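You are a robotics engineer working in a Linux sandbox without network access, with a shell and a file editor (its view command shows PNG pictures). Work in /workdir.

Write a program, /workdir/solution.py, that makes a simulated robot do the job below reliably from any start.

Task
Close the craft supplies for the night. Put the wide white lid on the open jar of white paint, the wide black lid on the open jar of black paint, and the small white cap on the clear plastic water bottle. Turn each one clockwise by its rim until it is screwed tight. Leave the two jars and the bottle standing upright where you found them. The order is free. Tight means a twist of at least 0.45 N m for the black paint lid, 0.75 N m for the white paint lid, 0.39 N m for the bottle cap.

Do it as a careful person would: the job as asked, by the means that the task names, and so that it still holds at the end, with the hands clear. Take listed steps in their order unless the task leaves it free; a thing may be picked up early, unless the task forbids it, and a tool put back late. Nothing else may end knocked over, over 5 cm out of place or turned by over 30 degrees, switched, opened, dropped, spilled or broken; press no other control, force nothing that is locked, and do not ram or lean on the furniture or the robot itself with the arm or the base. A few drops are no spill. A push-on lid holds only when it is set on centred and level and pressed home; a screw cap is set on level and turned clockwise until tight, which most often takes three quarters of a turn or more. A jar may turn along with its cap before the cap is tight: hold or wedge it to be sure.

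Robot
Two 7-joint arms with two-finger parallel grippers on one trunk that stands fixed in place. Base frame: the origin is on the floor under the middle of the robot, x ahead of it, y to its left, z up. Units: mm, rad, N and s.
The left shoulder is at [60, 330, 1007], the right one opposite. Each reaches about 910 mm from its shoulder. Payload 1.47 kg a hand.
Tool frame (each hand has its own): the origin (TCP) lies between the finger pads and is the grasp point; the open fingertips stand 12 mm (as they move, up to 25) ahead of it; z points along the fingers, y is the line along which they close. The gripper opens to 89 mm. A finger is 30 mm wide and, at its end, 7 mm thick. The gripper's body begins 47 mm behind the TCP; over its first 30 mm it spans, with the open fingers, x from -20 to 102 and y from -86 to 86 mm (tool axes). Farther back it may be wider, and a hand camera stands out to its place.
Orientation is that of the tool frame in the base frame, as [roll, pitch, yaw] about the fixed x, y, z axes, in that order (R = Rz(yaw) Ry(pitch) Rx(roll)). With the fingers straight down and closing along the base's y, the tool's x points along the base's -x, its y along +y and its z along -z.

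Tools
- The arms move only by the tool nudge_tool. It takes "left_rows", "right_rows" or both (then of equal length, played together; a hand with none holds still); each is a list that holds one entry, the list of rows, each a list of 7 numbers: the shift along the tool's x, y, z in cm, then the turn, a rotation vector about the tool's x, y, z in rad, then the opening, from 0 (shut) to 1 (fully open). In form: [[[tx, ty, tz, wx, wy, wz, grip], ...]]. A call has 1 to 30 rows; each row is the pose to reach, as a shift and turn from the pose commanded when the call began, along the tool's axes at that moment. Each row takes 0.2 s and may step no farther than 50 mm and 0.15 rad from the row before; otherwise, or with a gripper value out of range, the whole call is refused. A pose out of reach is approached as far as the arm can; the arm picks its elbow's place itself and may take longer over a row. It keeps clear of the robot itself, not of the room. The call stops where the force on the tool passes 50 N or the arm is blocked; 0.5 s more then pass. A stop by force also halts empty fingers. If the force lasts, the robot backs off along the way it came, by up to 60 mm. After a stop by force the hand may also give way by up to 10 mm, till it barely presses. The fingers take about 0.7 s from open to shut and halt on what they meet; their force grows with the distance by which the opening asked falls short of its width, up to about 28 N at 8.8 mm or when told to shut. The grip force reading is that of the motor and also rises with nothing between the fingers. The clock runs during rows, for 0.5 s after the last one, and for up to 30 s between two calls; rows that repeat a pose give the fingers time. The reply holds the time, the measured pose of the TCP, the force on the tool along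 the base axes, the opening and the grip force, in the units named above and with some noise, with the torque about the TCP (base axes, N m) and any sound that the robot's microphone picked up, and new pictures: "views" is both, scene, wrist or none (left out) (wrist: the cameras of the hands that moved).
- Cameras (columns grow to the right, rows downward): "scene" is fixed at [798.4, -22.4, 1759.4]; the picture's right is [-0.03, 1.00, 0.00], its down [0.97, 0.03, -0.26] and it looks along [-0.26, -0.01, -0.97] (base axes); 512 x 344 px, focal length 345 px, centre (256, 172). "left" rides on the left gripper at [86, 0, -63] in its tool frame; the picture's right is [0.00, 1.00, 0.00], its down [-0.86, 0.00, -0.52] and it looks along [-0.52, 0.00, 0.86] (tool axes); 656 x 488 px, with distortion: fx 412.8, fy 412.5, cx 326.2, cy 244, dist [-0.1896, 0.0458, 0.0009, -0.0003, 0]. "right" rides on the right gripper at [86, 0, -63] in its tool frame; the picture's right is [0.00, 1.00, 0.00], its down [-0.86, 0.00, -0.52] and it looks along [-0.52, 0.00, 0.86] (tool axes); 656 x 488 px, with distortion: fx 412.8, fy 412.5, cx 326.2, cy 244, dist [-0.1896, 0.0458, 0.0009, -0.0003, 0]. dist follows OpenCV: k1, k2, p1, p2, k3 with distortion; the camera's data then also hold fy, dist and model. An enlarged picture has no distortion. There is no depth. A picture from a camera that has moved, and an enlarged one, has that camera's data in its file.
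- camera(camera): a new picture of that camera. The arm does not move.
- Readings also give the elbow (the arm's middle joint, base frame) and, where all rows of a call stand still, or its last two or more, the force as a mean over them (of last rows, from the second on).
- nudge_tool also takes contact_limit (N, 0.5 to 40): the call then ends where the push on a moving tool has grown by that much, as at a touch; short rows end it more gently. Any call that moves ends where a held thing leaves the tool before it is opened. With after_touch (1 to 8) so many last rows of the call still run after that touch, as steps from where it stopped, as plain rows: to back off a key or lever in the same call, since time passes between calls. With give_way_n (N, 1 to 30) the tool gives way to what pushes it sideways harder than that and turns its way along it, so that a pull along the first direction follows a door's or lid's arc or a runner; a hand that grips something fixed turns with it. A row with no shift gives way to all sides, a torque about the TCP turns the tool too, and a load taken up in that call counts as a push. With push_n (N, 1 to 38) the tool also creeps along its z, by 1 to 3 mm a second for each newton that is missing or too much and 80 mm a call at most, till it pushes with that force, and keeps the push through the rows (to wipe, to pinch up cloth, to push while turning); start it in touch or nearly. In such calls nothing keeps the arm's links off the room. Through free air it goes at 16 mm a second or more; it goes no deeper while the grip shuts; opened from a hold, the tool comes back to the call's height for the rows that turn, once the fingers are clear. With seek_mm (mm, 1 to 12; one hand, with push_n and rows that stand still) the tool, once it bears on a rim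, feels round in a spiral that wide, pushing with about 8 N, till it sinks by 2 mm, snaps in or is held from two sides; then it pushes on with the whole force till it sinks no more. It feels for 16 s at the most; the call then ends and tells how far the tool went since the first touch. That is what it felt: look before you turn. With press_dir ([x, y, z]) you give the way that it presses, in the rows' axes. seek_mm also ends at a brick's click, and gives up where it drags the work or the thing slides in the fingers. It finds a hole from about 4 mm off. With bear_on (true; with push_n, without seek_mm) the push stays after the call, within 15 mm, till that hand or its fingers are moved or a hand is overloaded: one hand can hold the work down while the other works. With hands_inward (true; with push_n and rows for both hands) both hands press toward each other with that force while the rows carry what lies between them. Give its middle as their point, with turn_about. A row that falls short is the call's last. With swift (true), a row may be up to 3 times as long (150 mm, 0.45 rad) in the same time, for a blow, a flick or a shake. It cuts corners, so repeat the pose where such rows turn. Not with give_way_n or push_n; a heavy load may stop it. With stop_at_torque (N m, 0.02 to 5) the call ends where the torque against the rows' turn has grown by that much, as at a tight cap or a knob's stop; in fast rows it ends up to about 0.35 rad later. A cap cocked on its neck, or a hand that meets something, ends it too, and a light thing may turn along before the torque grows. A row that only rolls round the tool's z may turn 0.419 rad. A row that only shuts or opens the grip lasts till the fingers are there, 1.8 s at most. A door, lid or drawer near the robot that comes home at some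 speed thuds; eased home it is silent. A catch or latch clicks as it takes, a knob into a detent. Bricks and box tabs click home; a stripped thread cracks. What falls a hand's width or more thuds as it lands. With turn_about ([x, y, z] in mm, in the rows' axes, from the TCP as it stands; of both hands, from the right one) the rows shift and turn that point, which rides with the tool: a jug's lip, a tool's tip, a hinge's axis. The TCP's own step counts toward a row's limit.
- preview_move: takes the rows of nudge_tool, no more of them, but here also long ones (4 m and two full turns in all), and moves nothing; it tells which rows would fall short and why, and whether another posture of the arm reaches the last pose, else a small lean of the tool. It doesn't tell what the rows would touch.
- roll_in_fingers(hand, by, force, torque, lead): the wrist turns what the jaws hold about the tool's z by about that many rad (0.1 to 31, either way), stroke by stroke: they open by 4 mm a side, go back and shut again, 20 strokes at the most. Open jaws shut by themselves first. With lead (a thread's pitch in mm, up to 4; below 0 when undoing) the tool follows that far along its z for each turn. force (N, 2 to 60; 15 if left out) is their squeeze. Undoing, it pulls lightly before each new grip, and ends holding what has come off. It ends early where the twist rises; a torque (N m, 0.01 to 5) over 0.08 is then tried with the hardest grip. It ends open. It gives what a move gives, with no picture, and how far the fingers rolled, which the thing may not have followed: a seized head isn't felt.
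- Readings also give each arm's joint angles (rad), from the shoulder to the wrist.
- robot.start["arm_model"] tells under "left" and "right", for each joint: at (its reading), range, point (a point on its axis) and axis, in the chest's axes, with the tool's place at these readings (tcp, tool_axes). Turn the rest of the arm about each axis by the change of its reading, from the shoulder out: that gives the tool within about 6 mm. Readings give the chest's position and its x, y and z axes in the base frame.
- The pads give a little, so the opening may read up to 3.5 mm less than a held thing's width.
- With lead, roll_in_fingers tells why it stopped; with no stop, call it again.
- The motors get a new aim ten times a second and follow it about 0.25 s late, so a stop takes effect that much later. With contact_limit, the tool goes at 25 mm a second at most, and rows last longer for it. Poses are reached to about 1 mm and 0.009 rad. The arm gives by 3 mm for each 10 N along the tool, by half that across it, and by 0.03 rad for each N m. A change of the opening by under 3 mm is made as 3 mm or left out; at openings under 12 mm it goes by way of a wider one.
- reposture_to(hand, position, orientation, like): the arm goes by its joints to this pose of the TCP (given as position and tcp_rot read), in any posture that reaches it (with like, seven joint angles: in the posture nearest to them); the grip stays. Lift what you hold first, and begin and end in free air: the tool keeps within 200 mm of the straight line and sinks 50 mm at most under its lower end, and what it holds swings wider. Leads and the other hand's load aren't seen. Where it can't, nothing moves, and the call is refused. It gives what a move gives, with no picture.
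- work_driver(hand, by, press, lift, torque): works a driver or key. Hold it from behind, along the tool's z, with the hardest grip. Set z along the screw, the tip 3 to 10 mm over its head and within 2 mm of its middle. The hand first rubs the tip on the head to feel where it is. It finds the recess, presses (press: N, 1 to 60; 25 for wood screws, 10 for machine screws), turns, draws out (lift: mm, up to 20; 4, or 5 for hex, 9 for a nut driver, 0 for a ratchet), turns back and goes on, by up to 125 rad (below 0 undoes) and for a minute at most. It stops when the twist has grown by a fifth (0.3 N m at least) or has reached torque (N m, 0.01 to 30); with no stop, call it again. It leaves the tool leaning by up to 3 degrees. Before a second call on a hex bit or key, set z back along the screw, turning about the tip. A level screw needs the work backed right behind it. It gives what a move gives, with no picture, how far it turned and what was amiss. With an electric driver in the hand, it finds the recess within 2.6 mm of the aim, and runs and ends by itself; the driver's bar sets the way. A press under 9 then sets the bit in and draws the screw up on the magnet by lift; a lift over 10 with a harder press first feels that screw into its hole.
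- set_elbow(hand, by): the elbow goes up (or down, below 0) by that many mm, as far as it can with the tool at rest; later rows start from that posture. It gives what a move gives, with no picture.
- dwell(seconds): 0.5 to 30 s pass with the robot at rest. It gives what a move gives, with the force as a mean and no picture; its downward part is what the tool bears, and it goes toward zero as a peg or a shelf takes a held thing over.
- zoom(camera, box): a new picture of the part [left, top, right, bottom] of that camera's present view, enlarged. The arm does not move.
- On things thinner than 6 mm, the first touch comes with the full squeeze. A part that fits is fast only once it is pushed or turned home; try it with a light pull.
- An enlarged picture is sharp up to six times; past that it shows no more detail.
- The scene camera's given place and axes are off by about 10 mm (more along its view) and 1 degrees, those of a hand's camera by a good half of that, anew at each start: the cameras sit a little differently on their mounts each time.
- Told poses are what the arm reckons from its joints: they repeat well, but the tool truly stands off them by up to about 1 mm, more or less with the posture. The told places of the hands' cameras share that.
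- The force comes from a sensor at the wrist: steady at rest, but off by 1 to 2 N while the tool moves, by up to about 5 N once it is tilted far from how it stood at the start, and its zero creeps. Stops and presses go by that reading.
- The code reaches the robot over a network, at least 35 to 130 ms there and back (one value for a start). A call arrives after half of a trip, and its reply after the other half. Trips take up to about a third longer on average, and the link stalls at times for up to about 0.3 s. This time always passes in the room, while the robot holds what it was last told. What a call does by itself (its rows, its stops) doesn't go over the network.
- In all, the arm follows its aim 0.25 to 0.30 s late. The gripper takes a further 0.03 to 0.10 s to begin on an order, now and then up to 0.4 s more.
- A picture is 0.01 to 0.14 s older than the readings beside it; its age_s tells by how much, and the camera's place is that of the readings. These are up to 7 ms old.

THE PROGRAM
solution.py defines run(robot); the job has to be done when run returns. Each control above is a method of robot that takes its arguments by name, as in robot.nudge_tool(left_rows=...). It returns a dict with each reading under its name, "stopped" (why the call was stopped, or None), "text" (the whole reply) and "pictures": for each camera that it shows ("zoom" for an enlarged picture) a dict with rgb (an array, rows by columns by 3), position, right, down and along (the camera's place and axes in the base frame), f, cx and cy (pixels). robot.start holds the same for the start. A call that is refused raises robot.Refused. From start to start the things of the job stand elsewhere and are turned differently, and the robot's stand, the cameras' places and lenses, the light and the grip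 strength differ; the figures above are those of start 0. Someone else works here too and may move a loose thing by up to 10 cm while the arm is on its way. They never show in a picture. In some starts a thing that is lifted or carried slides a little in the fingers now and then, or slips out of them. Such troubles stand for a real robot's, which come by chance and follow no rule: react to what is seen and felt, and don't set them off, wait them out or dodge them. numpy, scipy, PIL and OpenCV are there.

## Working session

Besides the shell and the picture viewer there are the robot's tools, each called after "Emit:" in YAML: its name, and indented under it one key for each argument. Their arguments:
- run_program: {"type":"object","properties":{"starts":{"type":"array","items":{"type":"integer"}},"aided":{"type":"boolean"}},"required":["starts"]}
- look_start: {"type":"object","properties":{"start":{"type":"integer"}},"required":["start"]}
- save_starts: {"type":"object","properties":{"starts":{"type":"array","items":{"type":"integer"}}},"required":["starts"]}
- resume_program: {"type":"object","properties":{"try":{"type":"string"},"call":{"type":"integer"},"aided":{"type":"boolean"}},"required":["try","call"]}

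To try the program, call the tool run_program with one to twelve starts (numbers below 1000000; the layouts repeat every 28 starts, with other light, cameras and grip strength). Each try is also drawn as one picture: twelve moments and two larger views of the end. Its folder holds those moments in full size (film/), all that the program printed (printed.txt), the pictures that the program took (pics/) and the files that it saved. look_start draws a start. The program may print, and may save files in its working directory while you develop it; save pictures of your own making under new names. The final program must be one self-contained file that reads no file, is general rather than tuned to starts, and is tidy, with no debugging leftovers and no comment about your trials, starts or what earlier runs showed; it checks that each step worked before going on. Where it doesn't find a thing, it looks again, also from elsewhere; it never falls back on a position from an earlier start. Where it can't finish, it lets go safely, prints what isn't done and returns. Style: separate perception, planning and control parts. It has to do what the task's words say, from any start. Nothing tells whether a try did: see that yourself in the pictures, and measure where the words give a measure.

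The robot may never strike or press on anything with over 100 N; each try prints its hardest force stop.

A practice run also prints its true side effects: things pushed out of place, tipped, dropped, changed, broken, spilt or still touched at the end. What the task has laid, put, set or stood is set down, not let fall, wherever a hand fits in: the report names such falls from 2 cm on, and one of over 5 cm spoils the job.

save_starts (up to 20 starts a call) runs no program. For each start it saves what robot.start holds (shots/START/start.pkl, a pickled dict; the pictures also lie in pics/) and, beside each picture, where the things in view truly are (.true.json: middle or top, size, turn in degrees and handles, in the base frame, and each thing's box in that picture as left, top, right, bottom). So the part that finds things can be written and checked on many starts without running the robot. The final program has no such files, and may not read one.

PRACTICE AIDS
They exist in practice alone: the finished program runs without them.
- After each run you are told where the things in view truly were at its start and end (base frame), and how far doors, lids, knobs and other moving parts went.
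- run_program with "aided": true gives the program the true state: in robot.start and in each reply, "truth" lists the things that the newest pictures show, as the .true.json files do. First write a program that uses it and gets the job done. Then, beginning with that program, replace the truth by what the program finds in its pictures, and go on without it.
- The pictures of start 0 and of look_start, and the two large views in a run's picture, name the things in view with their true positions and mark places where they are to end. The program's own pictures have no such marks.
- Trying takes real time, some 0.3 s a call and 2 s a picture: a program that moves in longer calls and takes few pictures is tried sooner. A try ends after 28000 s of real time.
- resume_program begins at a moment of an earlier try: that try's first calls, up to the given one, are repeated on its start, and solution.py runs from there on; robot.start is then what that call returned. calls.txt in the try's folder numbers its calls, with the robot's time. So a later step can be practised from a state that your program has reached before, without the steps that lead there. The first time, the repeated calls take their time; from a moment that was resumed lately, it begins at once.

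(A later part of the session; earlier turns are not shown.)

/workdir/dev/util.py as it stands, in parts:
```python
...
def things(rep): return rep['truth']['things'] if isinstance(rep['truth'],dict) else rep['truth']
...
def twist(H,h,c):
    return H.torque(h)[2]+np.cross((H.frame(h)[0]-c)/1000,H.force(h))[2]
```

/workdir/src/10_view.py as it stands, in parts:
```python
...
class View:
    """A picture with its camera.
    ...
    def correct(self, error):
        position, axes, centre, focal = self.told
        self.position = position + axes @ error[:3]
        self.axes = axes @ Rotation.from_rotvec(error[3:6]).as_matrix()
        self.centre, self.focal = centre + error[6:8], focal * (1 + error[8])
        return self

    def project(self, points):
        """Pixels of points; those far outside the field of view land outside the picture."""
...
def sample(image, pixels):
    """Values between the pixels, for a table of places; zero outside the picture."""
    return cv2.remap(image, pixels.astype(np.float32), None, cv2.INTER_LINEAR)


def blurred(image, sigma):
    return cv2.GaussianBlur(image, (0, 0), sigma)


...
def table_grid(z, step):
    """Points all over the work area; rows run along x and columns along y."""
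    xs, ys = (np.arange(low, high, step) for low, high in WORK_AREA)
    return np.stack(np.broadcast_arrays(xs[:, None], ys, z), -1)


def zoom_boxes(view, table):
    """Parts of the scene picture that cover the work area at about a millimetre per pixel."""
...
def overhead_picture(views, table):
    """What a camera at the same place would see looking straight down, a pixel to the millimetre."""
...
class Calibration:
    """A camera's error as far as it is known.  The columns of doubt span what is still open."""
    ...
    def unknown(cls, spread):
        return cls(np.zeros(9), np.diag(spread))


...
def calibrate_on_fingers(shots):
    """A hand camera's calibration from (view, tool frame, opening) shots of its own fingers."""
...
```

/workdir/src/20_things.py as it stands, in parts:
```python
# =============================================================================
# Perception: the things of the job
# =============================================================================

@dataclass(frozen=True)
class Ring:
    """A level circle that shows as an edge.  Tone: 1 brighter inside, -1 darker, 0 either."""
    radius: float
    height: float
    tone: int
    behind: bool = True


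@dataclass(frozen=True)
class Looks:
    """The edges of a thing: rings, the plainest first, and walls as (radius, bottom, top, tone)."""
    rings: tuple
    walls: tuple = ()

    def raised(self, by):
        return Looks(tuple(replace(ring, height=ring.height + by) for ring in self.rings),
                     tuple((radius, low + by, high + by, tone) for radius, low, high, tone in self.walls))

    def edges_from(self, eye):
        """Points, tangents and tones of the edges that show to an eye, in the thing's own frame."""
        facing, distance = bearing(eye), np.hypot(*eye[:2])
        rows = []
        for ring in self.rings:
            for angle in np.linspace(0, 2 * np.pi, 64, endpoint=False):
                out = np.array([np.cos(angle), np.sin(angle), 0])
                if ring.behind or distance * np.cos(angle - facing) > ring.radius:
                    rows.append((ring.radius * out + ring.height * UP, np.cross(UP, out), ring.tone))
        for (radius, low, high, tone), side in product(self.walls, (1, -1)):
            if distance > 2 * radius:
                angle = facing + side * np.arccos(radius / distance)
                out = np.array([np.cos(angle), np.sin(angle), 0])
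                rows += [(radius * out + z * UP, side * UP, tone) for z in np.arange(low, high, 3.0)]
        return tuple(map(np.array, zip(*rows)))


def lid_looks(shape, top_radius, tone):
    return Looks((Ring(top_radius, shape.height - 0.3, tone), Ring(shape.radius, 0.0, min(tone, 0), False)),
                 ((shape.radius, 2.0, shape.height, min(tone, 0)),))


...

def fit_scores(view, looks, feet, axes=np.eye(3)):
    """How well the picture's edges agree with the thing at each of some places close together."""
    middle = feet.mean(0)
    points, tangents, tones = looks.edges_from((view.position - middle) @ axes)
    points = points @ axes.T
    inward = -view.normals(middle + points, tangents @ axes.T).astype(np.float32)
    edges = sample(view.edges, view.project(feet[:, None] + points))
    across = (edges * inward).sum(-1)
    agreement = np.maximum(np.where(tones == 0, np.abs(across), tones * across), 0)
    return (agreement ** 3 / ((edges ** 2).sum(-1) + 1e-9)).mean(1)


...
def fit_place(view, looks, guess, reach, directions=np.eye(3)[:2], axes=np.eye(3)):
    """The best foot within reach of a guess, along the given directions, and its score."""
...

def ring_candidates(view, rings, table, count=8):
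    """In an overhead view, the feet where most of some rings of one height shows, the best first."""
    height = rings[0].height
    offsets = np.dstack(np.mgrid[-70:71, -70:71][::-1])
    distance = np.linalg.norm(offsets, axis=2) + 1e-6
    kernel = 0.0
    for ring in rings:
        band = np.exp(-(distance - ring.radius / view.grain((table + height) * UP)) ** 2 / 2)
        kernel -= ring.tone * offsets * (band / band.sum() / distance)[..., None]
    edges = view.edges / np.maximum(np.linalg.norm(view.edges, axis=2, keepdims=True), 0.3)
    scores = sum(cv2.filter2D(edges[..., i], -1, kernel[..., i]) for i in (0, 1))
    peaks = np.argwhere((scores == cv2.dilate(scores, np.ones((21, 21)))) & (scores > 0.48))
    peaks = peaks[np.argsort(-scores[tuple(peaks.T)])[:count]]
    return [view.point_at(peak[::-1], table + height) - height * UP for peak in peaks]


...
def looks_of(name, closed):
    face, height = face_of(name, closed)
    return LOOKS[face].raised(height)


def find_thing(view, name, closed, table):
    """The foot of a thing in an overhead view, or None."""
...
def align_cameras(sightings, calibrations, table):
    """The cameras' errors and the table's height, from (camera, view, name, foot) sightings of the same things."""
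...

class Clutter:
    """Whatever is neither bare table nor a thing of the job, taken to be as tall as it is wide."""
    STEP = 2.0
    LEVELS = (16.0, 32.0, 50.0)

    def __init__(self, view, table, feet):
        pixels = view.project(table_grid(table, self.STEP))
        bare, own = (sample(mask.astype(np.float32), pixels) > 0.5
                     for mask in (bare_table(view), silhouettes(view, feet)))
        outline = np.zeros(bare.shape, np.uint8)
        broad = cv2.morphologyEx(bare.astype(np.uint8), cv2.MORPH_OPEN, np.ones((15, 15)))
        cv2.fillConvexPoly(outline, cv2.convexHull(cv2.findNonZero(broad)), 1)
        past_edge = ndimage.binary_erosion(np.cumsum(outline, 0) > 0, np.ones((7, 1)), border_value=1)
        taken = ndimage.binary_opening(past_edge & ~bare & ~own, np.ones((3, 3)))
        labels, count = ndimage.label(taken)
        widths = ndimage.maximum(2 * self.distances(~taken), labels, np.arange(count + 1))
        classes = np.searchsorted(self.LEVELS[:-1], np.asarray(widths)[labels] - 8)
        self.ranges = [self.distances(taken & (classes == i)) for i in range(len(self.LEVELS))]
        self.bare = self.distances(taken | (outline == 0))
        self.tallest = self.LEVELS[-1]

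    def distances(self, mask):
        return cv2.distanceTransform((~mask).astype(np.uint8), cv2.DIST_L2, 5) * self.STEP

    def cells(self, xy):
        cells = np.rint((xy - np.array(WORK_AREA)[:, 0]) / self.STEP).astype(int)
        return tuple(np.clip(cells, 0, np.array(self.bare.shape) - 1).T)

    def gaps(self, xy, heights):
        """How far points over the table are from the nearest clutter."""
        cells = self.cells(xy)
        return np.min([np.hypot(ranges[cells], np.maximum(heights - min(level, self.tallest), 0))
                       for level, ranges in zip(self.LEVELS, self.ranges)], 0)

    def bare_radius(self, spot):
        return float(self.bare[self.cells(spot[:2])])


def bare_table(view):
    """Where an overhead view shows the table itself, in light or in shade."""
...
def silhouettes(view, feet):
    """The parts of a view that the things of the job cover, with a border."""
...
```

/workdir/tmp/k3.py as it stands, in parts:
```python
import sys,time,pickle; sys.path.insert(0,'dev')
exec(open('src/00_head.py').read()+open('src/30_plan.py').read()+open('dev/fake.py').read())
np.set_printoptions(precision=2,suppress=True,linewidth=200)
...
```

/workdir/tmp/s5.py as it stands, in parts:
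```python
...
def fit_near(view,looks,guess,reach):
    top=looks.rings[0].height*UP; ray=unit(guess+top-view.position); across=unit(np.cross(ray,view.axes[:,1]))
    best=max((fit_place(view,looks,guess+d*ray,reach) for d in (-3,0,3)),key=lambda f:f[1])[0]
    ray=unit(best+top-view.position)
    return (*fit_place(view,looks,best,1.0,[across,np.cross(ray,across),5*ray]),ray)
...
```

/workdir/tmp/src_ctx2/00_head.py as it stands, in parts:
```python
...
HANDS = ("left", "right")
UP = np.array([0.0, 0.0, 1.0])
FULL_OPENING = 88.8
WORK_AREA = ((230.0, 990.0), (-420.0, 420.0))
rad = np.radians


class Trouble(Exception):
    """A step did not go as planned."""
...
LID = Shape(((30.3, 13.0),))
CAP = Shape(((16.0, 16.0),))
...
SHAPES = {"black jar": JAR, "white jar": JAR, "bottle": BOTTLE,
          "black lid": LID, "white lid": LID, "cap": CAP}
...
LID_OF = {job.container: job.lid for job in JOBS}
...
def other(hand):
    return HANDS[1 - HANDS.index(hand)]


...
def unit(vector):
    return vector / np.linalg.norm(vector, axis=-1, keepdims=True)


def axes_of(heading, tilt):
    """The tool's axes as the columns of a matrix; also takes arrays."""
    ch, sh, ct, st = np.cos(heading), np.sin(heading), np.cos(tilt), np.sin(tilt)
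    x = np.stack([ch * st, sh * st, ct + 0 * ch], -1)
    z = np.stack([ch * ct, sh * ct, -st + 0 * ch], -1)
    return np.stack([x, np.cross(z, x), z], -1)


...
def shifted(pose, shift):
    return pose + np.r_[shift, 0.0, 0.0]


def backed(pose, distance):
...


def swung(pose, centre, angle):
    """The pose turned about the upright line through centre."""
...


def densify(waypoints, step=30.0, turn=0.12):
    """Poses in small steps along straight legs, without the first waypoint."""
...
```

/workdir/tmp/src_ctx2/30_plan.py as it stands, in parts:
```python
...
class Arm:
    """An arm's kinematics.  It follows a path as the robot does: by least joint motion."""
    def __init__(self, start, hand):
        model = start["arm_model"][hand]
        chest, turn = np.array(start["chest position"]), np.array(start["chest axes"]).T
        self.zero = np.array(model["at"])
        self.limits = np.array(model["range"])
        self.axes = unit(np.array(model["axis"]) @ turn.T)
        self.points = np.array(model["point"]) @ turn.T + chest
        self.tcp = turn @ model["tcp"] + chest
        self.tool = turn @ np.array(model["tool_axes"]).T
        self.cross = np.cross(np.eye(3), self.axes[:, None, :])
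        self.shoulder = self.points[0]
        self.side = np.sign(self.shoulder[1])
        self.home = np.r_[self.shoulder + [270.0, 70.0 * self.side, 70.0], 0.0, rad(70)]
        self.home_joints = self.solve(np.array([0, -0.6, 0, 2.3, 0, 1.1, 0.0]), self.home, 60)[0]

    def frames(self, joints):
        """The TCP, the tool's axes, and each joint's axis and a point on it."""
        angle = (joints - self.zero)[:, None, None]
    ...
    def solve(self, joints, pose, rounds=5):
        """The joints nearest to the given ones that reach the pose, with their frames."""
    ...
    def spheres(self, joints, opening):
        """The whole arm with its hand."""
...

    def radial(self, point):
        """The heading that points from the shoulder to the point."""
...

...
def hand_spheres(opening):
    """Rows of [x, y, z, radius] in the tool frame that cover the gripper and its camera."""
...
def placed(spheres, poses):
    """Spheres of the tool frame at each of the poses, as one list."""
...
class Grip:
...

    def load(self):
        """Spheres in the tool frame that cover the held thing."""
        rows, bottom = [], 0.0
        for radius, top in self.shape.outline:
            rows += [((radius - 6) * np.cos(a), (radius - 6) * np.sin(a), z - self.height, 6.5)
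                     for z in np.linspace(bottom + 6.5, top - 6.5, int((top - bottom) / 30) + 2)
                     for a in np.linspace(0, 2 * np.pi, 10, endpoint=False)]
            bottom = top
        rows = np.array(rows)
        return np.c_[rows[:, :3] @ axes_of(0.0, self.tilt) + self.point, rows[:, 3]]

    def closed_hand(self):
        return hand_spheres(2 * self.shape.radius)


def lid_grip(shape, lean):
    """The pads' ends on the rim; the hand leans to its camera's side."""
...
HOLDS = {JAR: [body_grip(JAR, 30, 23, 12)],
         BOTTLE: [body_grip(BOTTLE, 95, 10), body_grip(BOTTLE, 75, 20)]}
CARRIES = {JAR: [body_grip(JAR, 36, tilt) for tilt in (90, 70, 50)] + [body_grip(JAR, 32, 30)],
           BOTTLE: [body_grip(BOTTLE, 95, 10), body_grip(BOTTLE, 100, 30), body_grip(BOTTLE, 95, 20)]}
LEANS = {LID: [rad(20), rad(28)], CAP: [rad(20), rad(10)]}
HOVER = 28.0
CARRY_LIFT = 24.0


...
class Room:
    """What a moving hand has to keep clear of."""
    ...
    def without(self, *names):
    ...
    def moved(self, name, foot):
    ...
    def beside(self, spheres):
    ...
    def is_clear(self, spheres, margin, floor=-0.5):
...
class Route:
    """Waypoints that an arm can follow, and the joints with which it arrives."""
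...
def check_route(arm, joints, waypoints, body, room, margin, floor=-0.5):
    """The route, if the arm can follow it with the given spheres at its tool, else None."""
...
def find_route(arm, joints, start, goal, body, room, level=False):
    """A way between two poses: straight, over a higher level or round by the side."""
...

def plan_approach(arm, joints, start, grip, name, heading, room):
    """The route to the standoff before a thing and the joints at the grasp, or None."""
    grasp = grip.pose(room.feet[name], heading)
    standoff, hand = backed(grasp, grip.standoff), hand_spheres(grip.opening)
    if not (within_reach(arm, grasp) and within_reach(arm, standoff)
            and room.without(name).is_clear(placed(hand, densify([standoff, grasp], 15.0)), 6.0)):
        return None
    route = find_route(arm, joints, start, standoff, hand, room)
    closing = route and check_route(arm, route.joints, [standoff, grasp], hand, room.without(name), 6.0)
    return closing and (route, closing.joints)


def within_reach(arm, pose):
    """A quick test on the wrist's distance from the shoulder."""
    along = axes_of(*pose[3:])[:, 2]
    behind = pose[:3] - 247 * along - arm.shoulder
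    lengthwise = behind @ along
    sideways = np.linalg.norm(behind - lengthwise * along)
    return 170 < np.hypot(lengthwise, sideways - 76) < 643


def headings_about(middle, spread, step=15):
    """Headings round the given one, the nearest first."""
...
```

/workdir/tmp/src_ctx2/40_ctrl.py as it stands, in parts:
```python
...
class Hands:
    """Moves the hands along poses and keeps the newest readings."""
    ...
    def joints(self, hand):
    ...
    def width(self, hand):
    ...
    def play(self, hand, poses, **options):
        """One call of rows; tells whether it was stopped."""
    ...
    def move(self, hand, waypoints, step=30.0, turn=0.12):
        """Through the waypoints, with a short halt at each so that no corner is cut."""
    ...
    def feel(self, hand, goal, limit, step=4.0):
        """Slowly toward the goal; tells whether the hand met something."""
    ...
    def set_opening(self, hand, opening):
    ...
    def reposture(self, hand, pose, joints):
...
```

```bash
cd /workdir && python3 - <<'EOF'
p='src/00_head.py'; s=open(p).read()
s=s.replace('''WORK_AREA = ((230.0, 990.0), (-420.0, 420.0))
''','''WORK_AREA = ((230.0, 990.0), (-420.0, 420.0))
USUAL_TABLE_HEIGHT = 760.0
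''')
open(p,'w').write(s)

p='src/20_things.py'; s=open(p).read()
s=s.replace('''    """The edges of a thing: rings, the plainest first, and walls as (radius, bottom, top, tone)."""
    rings: tuple
    walls: tuple = ()

    def raised(self, by):
        return Looks(tuple(replace(ring, height=ring.height + by) for ring in self.rings),
                     tuple((radius, low + by, high + by, tone) for radius, low, high, tone in self.walls))
''','''    """The edges of a thing: rings, the plainest first, and walls as (radius, bottom, top, tone).

    A fit that scores less than least has not found the thing.
    """
    least: float
    rings: tuple
    walls: tuple = ()

    def raised(self, by):
        return Looks(self.least, tuple(replace(ring, height=ring.height + by) for ring in self.rings),
                     tuple((radius, low + by, high + by, tone) for radius, low, high, tone in self.walls))
''')
i=s.index('def lid_looks'); j=s.index('def fit_scores')
s=s[:i]+'''def lid_looks(least, shape, top_radius, tone):
    return Looks(least, (Ring(top_radius, shape.height - 0.3, tone), Ring(shape.radius, 0.0, min(tone, 0), False)),
                 ((shape.radius, 2.0, shape.height, min(tone, 0)),))


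JAR_RIM = (Ring(25.0, 65.7, -1), Ring(27.2, 65.7, 1))
LOOKS = {"black jar": Looks(0.34, JAR_RIM), "white jar": Looks(0.27, JAR_RIM),
         "bottle": Looks(0.24, (Ring(30.9, 104.8, -1), Ring(30.0, 1.0, -1, False))),
         "black lid": lid_looks(0.34, LID, 30.0, -1), "white lid": lid_looks(0.23, LID, 29.85, 1),
         "cap": lid_looks(0.23, CAP, 15.45, 1)}
LOOKS_IN_HAND = {LID: lid_looks(0.15, LID, 29.9, 0), CAP: lid_looks(0.15, CAP, 15.45, 0)}


'''+s[j:]
i=s.index('def ring_candidates')
s=s[:i]+'''def fit_near(view, looks, guess, reach):
    """The foot of a thing close to a guess, or None.  Its size in the picture helps to tell its distance."""
    top = looks.rings[0].height * UP
    ray = unit(guess + top - view.position)
    rough = max((fit_place(view, looks, guess + depth * ray, reach) for depth in (-3, 0, 3)), key=lambda fit: fit[1])
    ray = unit(rough[0] + top - view.position)
    across = unit(np.cross(ray, view.axes[:, 1]))
    foot, score = fit_place(view, looks, rough[0], 1.0, [across, np.cross(ray, across), 5 * ray])
    if score < looks.least * (0.7 + np.linalg.norm(foot - guess) / 30):
        return None
    return foot + 0.3 * ray * (guess[2] - foot[2]) / ray[2]


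def fit_held(view, frame, grip):
    """The grip as a lid truly sits in it, slid along the pads and pitched between them, or None."""
    (tcp, tool), looks, fits = frame, LOOKS_IN_HAND[grip.shape], []
    for pitch in rad(np.arange(-15, 15.1, 1.0)):
        axes = tool @ axes_of(0.0, grip.tilt + pitch).T
        up = grip.height * axes[:, 2]
        foot, score = fit_place(view, looks, tcp + tool @ grip.point - up, 9.0, tool.T[[0, 2]], axes)
        fits.append((score - 0.1 * abs(pitch), grip.tilt + pitch, tuple((foot + up - tcp) @ tool)))
    score, tilt, point = max(fits)
    return replace(grip, tilt=tilt, point=point) if score > looks.least else None


'''+s[i:]
i=s.index('class Clutter'); j=s.index('    def cells(')
s=s[:i]+'''class Clutter:
    """Whatever is neither bare table nor a thing of the job, taken to be as tall as it is wide."""
    STEP = 2.0
    LEVELS = (16.0, 32.0, 50.0)

    def __init__(self, view, overviews, table, feet):
        def on_table(source, mask):
            return sample(mask.astype(np.float32), source.project(table_grid(table, self.STEP))) > 0.5

        unseen = ndimage.binary_dilation(~on_table(view, view.grey > 0), iterations=5)
        bare = on_table(view, bare_table(view))
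        for overview in overviews:
            bare |= unseen & on_table(overview, bare_table(overview))
        outline = np.zeros(bare.shape, np.uint8)
        broad = cv2.morphologyEx(bare.astype(np.uint8), cv2.MORPH_OPEN, np.ones((15, 15)))
        cv2.fillConvexPoly(outline, cv2.convexHull(cv2.findNonZero(broad)), 1)
        past_edge = ndimage.binary_erosion(np.cumsum(outline, 0) > 0, np.ones((7, 1)), border_value=1)
        own = on_table(view, silhouettes(view, feet))
        labels, count = ndimage.label(ndimage.binary_opening(past_edge & ~bare & ~own, np.ones((3, 3))))
        taken = (labels > 0) & (np.bincount(labels.ravel())[labels] > 30)
        widths = ndimage.maximum(2 * self.distances(~taken), labels, np.arange(count + 1))
        classes = np.searchsorted(self.LEVELS[:-1], np.asarray(widths)[labels] - 8)
        self.ranges = [self.distances(taken & (classes == i)) for i in range(len(self.LEVELS))]
        self.bare = self.distances(taken | (outline == 0))
        self.tallest = self.LEVELS[-1]

    def distances(self, mask):
        return np.minimum(cv2.distanceTransform((~mask).astype(np.uint8), cv2.DIST_L2, 5), 500) * self.STEP

'''+s[j:]
open(p,'w').write(s)

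open('src/25_eyes.py','w').write('''# =============================================================================
# Perception: taking the pictures
# =============================================================================

class Eyes:
    """Takes pictures, corrects them by what is known of the cameras, and finds the things."""

    def __init__(self, robot):
        self.robot = robot
        self.table = USUAL_TABLE_HEIGHT
        self.errors = dict.fromkeys(("scene", *HANDS), np.zeros(9))
        self.overviews = []

    def hand_view(self, hand):
        return View(self.robot.camera(camera=hand)["pictures"][hand], self.errors[hand])

    def scene_view(self):
        boxes = zoom_boxes(View(self.robot.start["pictures"]["scene"]), USUAL_TABLE_HEIGHT)
        parts = [View(self.robot.zoom(camera="scene", box=box)["pictures"]["zoom"]) for box in boxes]
        return View(overhead_picture(parts, USUAL_TABLE_HEIGHT), self.errors["scene"])

    def calibrate(self, views, finger_shots):
        """From each hand's views of the table and its shots of its own fingers."""
        calibrations = {hand: calibrate_on_fingers(finger_shots[hand]) for hand in HANDS}
        calibrations["scene"] = Calibration.unknown(SCENE_CAMERA_SPREAD)
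        scene = self.scene_view()
        rough = self.things_in(scene, SHAPES, ())
        sightings = [("scene", scene, name, foot) for name, foot in rough.items()]
        for hand in HANDS:
            for view in views[hand]:
                overhead = self.overhead(view.correct(calibrations[hand].error))
                sightings += [(hand, view, name, fit_place(view, LOOKS[name], foot, 2.0)[0])
                              for name, foot in self.things_in(overhead, rough, ()).items()
                              if np.linalg.norm(foot - rough[name]) < 90]
        if not sightings:
            raise Trouble("none of the things was found")
        self.errors, self.table = align_cameras(sightings, calibrations, self.table)
        self.overviews = [self.overhead(view.correct(self.errors[hand])) for hand in HANDS for view in views[hand]]

    def overhead(self, view):
        return View(overhead_picture([view], self.table))

    def things_in(self, overhead, names, closed):
        feet = {name: find_thing(overhead, name, closed, self.table) for name in names}
        return {name: foot for name, foot in feet.items() if foot is not None}

    def locate(self, hand, name, closed, guess):
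        """The foot of a thing that should stand before the hand."""
        foot = fit_near(self.hand_view(hand), looks_of(name, closed), guess, 12.0)
        if foot is None:
            raise Trouble(f"the {name} is not where it was seen")
        return foot
''')

p='src/30_plan.py'; s=open(p).read()
s=s.replace('''        self.home_joints = self.solve(np.array([0, -0.6, 0, 2.3, 0, 1.1, 0.0]), self.home, 60)[0]
''','''        self.home_joints = self.solve(np.array([0, -0.6, 0, 2.3, 0, 1.1, 0.0]), self.home, 60)[0]
        self.lookouts = [np.r_[self.shoulder + [ahead, -inward * self.side, 70.0], -self.side * rad(turn), rad(tilt)]
                         for ahead, inward, turn, tilt in ((500, 80, 10, 25), (460, 160, 50, 30), (340, 30, 60, 35))]
''')
s=s.replace('''    def load(self):
        """Spheres in the tool frame''','''    def foot(self, pose):
        """Where the held thing's foot is, with the hand at a pose."""
        return pose[:3] + axes_of(*pose[3:]) @ self.point - self.height * UP

    def load(self):
        """Spheres in the tool frame''')
s=s.replace('''    def closed_hand(self):
        return hand_spheres(2 * self.shape.radius)
''','''    def loaded_hand(self):
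        return np.vstack([hand_spheres(2 * self.shape.radius), self.load()])
''')
s=s.replace("CARRY_LIFT = 24.0\n","LID_LIFT = 40.0\nCARRY_LIFTS = (12.0, 40.0)\n")
i=s.index('def plan_approach'); j=s.index('def within_reach')
s=s[:i]+s[j:]
i=s.index('@dataclass\nclass Closing')
s=s[:i]+'''@dataclass
class Grasp:
    """How a hand takes a thing.  The way leads from its home to the standoff; the joints are those at the grasp."""
    hand: str
    name: str
    grip: Grip
    heading: float
    way: list
    joints: np.ndarray


@dataclass
class Closing:
    """How a container is held and its lid turned, from the stroke's first heading to its last.

    The way leads the turning hand over the container: from the pick of the lid,
    or from its home if the lid is on already.
    """
    hold: Grasp
    grip: Grip
    stroke: tuple
    pick: "Grasp | None"
    way: list


@dataclass
class Carry:
    """How a container is taken along a way to a spot, where it is set down with a heading."""
    pick: Grasp
    way: list
    spot: np.ndarray
    heading: float


class Planner:
    def __init__(self, start):
        self.arms = {hand: Arm(start, hand) for hand in HANDS}

    def with_other_home(self, room, hand):
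        arm = self.arms[other(hand)]
        return room.beside(arm.spheres(arm.home_joints, FULL_OPENING))

    def nearer_first(self, point):
        return sorted(HANDS, key=lambda hand: np.linalg.norm(point[:2] - self.arms[hand].shoulder[:2]))

    def plan_grasp(self, hand, grip, name, heading, room):
        arm, goal = self.arms[hand], grip.pose(room.feet[name], heading)
        standoff, body = backed(goal, grip.standoff), hand_spheres(grip.opening)
        if not (within_reach(arm, goal) and within_reach(arm, standoff)
                and room.without(name).is_clear(placed(body, densify([standoff, goal], 15.0)), 6.0)):
            return None
        route = find_route(arm, arm.home_joints, arm.home, standoff, body, room)
        last = route and check_route(arm, route.joints, [standoff, goal], body, room.without(name), 6.0)
        return last and Grasp(hand, name, grip, heading, route.waypoints[1:], last.joints)

    def plan_closing(self, job, room):
        """A way to close the container where it stands, or None."""
        foot, shape = room.feet[job.container], SHAPES[job.container]
        for turner in self.nearer_first(room.feet.get(job.lid, foot)):
            holder = other(turner)
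            arm = self.arms[holder]
            grips = [lid_grip(SHAPES[job.lid], lean) for lean in LEANS[SHAPES[job.lid]]]
            grips = [grip for grip in grips if self.may_turn(turner, job, grip, room)]
            for body, heading in product(HOLDS[shape] if grips else (), headings_about(-arm.side * rad(70), 60)):
                hold = self.plan_grasp(holder, body, job.container, heading, self.with_other_home(room, holder))
                for grip in grips if hold else ():
                    closing = self.plan_turning(job, hold, grip, room.beside(arm.spheres(hold.joints, 2 * shape.radius)))
                    if closing:
                        return closing
        return None

    def may_turn(self, hand, job, grip, room):
        """A quick test whether the hand gets over the container and at the lid."""
        arm = self.arms[hand]
        above = room.feet[job.container] + (SHAPES[job.container].height + HOVER) * UP
        if not any(within_reach(arm, grip.pose(above, arm.side * rad(angle))) for angle in (40, 70, 100)):
            return False
        return job.lid not in room.feet or any(self.picks(hand, job.lid, grip, 0.0, room))

    def picks(self, hand, name, grip, wanted, room):
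        """The ways to pick up a lid, those nearest to a heading first."""
        headings = headings_about(self.arms[hand].radial(room.feet[name]), 150)
        for heading in sorted(headings, key=lambda heading: abs(heading - wanted)):
            pick = self.plan_grasp(hand, grip, name, heading, room)
            if pick:
                yield pick

    def plan_turning(self, job, hold, grip, room):
        hand = other(hold.hand)
        arm, rim = self.arms[hand], room.feet[job.container] + SHAPES[job.container].height * UP
        seat = rim - (SHAPES[job.lid].height - 2.5) * UP
        body, free = hand_spheres(grip.opening), room.without(job.container, job.lid)
        for sweep, middle in product((rad(80), rad(55), rad(35)), headings_about(hold.heading, 30)):
            stroke = middle + sweep / 2, middle - sweep / 2
            turning = [grip.pose(seat, heading) for heading in np.linspace(*stroke, 9)]
            hover = grip.pose(rim + HOVER * UP, stroke[0])
            poses = [hover, *turning, *(backed(pose, grip.standoff) for pose in turning)]
            if not (all(within_reach(arm, pose) for pose in poses) and free.is_clear(placed(body, poses), 10.0)):
                continue
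            entry = find_route(arm, arm.home_joints, arm.home, hover, body, room.without(job.lid))
            if not (entry and check_route(arm, entry.joints, [hover, *turning], body, free, 10.0)):
                continue
            if job.lid not in room.feet:
                return Closing(hold, grip, stroke, None, entry.waypoints[1:])
            for pick in self.picks(hand, job.lid, grip, stroke[0], room):
                route = plan_lid_carry(arm, pick.joints, grip.pose(room.feet[job.lid], pick.heading), hover,
                                       grip, room.without(job.lid))
                if route and check_route(arm, route.joints, [hover, *turning], body, free, 10.0):
                    return Closing(hold, grip, stroke, pick, route.waypoints[1:])
        return None

    def plan_carry(self, name, spot, turns, room):
        """A way to take a container to a spot, turned by one of the given angles, or None."""
        foot = room.feet[name]
        for lift, grip, hand in product(CARRY_LIFTS, CARRIES[SHAPES[name]], self.nearer_first((foot + spot) / 2)):
            arm, clear = self.arms[hand], self.with_other_home(room, hand)
            for heading in headings_about(arm.radial(foot), 90):
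                pick = self.plan_grasp(hand, grip, name, heading, clear)
                for end in (heading + turn for turn in turns if pick):
                    route = (self.plan_grasp(hand, grip, name, end, clear.moved(name, spot))
                             and plan_level_carry(arm, pick.joints, grip.pose(foot, heading), grip.pose(spot, end),
                                                  lift, grip, clear.without(name)))
                    if route:
                        return Carry(pick, route.waypoints, spot, end)
        return None

    def free_spots(self, name, room):
        """Bare places between the arms, those with most room and shortest way first."""
        spots = []
        for x, y in product(np.arange(380.0, 621, 40), np.arange(-160.0, 161, 40)):
            spot = np.array([x, y, room.table])
            gap = min([np.linalg.norm((foot - spot)[:2]) - SHAPES[n].radius
                       for n, foot in room.feet.items() if n != name]
                      + [room.clutter.bare_radius(spot)])
            way = np.linalg.norm(spot - room.feet[name])
            if gap > 55 and way > 30:
                spots.append((0.3 * way + 0.2 * abs(y) - min(gap, 130), tuple(spot)))
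        return [np.array(spot) for _, spot in sorted(spots)]

    def plan_work_spot(self, job, room):
        """A way to take the container to a spot where it can be closed, or None."""
        for spot in self.free_spots(job.container, room):
            if self.plan_closing(job, room.moved(job.container, spot)):
                carry = self.plan_carry(job.container, spot, rad([0, 25, -25, 50, -50]), room)
                if carry:
                    return carry
        return None


def plan_lid_carry(arm, joints, start, goal, grip, room):
    """From the table straight up, then on to the goal with the lid in the fingers."""
    raised = shifted(start, LID_LIFT * UP)
    lift = check_route(arm, joints, [start, raised], grip.loaded_hand(), room, 4.0)
    route = lift and find_route(arm, lift.joints, raised, goal, grip.loaded_hand(), room)
    return route and Route([start, *route.waypoints], route.joints)


def plan_level_carry(arm, joints, start, goal, height, grip, room):
    """The lifted part of a way low over the table, round whatever stands there."""
    body, raised, above = grip.loaded_hand(), shifted(start, height * UP), shifted(goal, height * UP)
    lift = check_route(arm, joints, [start, raised], body, room, 4.0)
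    route = lift and find_route(arm, lift.joints, raised, above, body, room, level=True)
    return route and check_route(arm, route.joints, [above, goal], body, room, 4.0) and route


class RimSearch:
    """Where to try a lid next: the odds of each offset at which it might drop over the rim."""
    STEP = 0.25

    def __init__(self):
        line = np.arange(-7.0, 7.1, self.STEP)
        self.offsets = np.stack(np.broadcast_arrays(line[:, None], line, 0.0), -1)
        self.odds = (1 + (self.offsets ** 2).sum(-1) / 5.0) ** -2.5

    def best(self):
        return self.offsets.reshape(-1, 3)[blurred(self.odds, 0.6 / self.STEP).argmax()]

    def missed(self, offset):
        distances = np.linalg.norm((self.offsets - offset)[..., :2], axis=-1)
        self.odds *= 1 - 0.95 * np.exp(-(distances / 1.0) ** 4)
'''
open(p,'w').write(s)
EOF
cat > src/50_job.py <<'EOF'
# =============================================================================
# Control: taking, setting on and turning
# =============================================================================

SINK = {LID: 6.0, CAP: 9.3}
THREAD_LEAD = 3.5


@dataclass
class Load:
    """What a hand has lifted, and the pose at which it took it."""
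    name: str
    grip: Grip
    taken_at: np.ndarray


class Skills:
    """The single steps of the job.  Each raises Trouble if it does not work out."""

    def __init__(self, robot):
        self.hands, self.eyes, self.planner = Hands(robot), Eyes(robot), Planner(robot.start)
        self.closed = set()
        self.loads = {}
        self.standoffs = {}

    def park(self, hand):
        arm = self.planner.arms[hand]
        self.hands.reposture(hand, arm.home, arm.home_joints)

    def look_round(self, hand):
        """Views of the table from the hand's lookouts; the hand stays at the last."""
        views = []
        for pose in self.planner.arms[hand].lookouts:
            self.hands.move(hand, [pose])
            views.append(self.eyes.hand_view(hand))
        return views

    def go_home(self, hand):
        self.hands.opening[hand] = FULL_OPENING
        self.hands.move(hand, [self.planner.arms[hand].home])

    def calibrate(self):
        views, finger_shots = {}, {}
        for hand in HANDS:
            views[hand] = self.look_round(hand)
            frame = self.hands.frame(hand)
            finger_shots[hand] = [(views[hand][-1].brightest_of(views[hand]), frame, self.hands.width(hand))]
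            self.hands.set_opening(hand, 36.0)
            finger_shots[hand].append((self.eyes.hand_view(hand), self.hands.frame(hand), self.hands.width(hand)))
            self.go_home(hand)
        self.eyes.calibrate(views, finger_shots)

    def survey(self):
        """The room as it is now, with the hands at home.  What the scene camera misses, the hands look for."""
        wanted = [name for name in SHAPES if name not in map(LID_OF.get, self.closed)]
        scene = self.eyes.scene_view()
        feet = self.eyes.things_in(scene, wanted, self.closed)
        for hand in HANDS:
            if len(feet) < len(wanted):
                for view in self.look_round(hand):
                    feet = {**self.eyes.things_in(self.eyes.overhead(view), wanted, self.closed), **feet}
                self.go_home(hand)
        return Room(self.eyes.table, feet, Clutter(scene, self.eyes.overviews, self.eyes.table, feet))

    def grasp(self, plan, room):
        """Take a thing, looking for it twice on the way; gives its foot."""
        hand, grip, foot = plan.hand, plan.grip, room.feet[plan.name]
        self.hands.opening[hand] = grip.opening
        self.hands.move(hand, plan.way)
        foot = self.eyes.locate(hand, plan.name, self.closed, foot)
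        self.standoffs[hand] = backed(grip.pose(foot, plan.heading), grip.standoff)
        self.hands.move(hand, [backed(grip.pose(foot, plan.heading), grip.standoff - 35.0)], 12.0)
        foot = self.eyes.locate(hand, plan.name, self.closed, foot)
        if self.hands.feel(hand, grip.pose(foot, plan.heading), 3.0, 5.0):
            raise Trouble(f"the {hand} hand met something on its way to the {plan.name}")
        self.shut(hand, plan.name)
        return foot

    def shut(self, hand, name):
        self.hands.set_opening(hand, 0.0)
        self.check_hold(hand, name)

    def check_hold(self, hand, name):
        if abs(self.hands.width(hand) + 1.0 - 2 * SHAPES[name].radius) > 4.5:
            raise Trouble(f"the {hand} hand does not hold the {name}")

    def carry(self, plan, room):
        """Take a container to a spot; gives the foot where it stood."""
        hand, name, grip = plan.pick.hand, plan.pick.name, plan.pick.grip
        foot = self.grasp(plan.pick, room)
        start = self.hands.pose(hand)
        self.loads[hand] = Load(name, grip, start)
        del self.standoffs[hand]
        self.hands.move(hand, [np.r_[start[:2], plan.way[0][2:]], *plan.way[1:]], 10.0, 0.05)
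        self.check_hold(hand, name)
        self.set_down(hand)
        return foot

    def set_down(self, hand):
        """Lower the load until the table bears it, and let go."""
        load, pose = self.loads[hand], self.hands.pose(hand)
        self.hands.feel(hand, np.r_[pose[:2], load.taken_at[2] - 5.0, pose[3:]], 3.0, 2.0)
        self.release(hand)

    def release(self, hand):
        grip = self.loads.pop(hand).grip
        self.hands.set_opening(hand, grip.opening)
        self.standoffs[hand] = backed(self.hands.pose(hand), grip.standoff)

    def fetch_lid(self, job, plan, room):
        """Bring the lid over its container."""
        hand = plan.pick.hand
        self.grasp(plan.pick, room)
        start = self.hands.pose(hand)
        self.loads[hand] = Load(job.lid, plan.grip, start)
        del self.standoffs[hand]
        self.hands.move(hand, [shifted(start, LID_LIFT * UP), *plan.way[1:]], 20.0, 0.08)
        self.check_hold(hand, job.lid)

    def set_on(self, job, plan, foot):
        """Tap the lid on the rim, here and there, until it drops over it; gives the lid's foot."""
        hand, sink = plan.pick.hand, SINK[plan.grip.shape]
        view = self.eyes.hand_view(hand)
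        grip = fit_held(view, self.hands.frame(hand), plan.grip)
        if grip is None:
            raise Trouble(f"the {job.lid} sits badly in the fingers")
        seen = fit_near(view, LOOKS[job.container], foot, 4.0)
        rim = (foot if seen is None else seen) + SHAPES[job.container].height * UP
        search, highest = RimSearch(), rim[2]
        for _ in range(60):
            aim = grip.pose(np.r_[(rim + search.best())[:2], highest], plan.stroke[0])
            self.hands.move(hand, [shifted(aim, 4.0 * UP)], 12.0)
            if not self.hands.feel(hand, shifted(aim, -(sink + 8.0) * UP), 3.0, 2.0):
                break
            reached = grip.foot(self.hands.pose(hand))
            if highest - reached[2] > 0.6 * sink:
                self.release(hand)
                self.closed.add(job.container)
                return reached
            highest = max(highest, reached[2])
            search.missed(reached - rim)
            self.hands.move(hand, [shifted(self.hands.pose(hand), 4.0 * UP)])
        raise Trouble(f"the {job.lid} does not go on")

    def screw_tight(self, job, plan, lid):
        """Turn the lid, whose foot is given, stroke by stroke until it is tight."""
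        hand, grip, (first, last) = other(plan.hold.hand), plan.grip, plan.stroke
        turned, snug = 0.0, False
        while turned < 3 * np.pi:
            foot = lid - THREAD_LEAD * min(turned / (2 * np.pi), 0.8) * UP
            self.hands.set_opening(hand, 2 * grip.shape.radius + 12.0)
            back = np.linspace(self.hands.pose(hand)[3], first, 8)[1:]
            self.hands.play(hand, [grip.pose(foot, heading) for heading in [*back, first]])
            self.standoffs[hand] = backed(self.hands.pose(hand), grip.standoff)
            zero = self.hands.twist(hand, foot)
            self.shut(hand, job.lid)
            if snug and self.tighten(hand, foot, zero, job.twist, last):
                return
            start = self.hands.pose(hand)
            angles = np.arange(0.07, start[3] - last + 0.01, 0.07)
            snug = not len(angles) or self.hands.play(
                hand, [shifted(swung(start, foot, -angle), -(0.5 + angle * THREAD_LEAD / (2 * np.pi)) * UP)
                       for angle in angles], stop_at_torque=0.15)
            turned += first - self.hands.pose(hand)[3]
        raise Trouble(f"the {job.lid} does not get tight")

    def tighten(self, hand, axis, zero, needed, last):
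        """Turn on in small steps, reading the twist after each; tells whether it got tight."""
        twists = [0.0]
        while self.hands.pose(hand)[3] > last:
            self.hands.play(hand, [swung(self.hands.pose(hand), axis, -0.025)] * 3)
            twists.append(self.hands.twist(hand, axis) - zero)
            if min(twists[-2:]) > 1.15 * needed + 0.03:
                return True
            if sum(twist > 1.05 * needed for twist in twists) >= 8:
                return True
        return False

    def close(self, job, plan, room):
        """Hold a container, put its lid on unless it is on already, and screw it tight."""
        turner = other(plan.hold.hand)
        foot = self.grasp(plan.hold, room)
        if plan.pick:
            self.fetch_lid(job, plan, room)
            lid = self.set_on(job, plan, foot)
        else:
            self.hands.opening[turner] = plan.grip.opening
            self.hands.move(turner, plan.way)
            lid = self.find_lid_on(job, turner, foot)
        self.screw_tight(job, plan, lid)

    def withdraw(self, hand, room):
        """Put down what the hand carries, let go, and bring the hand home."""
        arm, second = self.planner.arms[hand], other(hand)
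        room = room.beside(self.planner.arms[second].spheres(self.hands.joints(second), self.hands.width(second)))
        if hand in self.loads:
            self.put_back(hand, room)
        if hand in self.standoffs:
            self.hands.set_opening(hand, max(self.hands.opening[hand], min(self.hands.width(hand) + 20, FULL_OPENING)))
            self.hands.move(hand, [backed(self.hands.pose(hand), 60.0)], 10.0)
            del self.standoffs[hand]
        pose = self.hands.pose(hand)
        route = find_route(arm, self.hands.joints(hand), pose, arm.home, hand_spheres(self.hands.width(hand)), room)
        self.hands.move(hand, route.waypoints[1:] if route else [np.r_[pose[:2], arm.home[2], pose[3:]]])
        self.hands.set_opening(hand, FULL_OPENING)
        self.park(hand)
EOF
```

```text
(no output)
```

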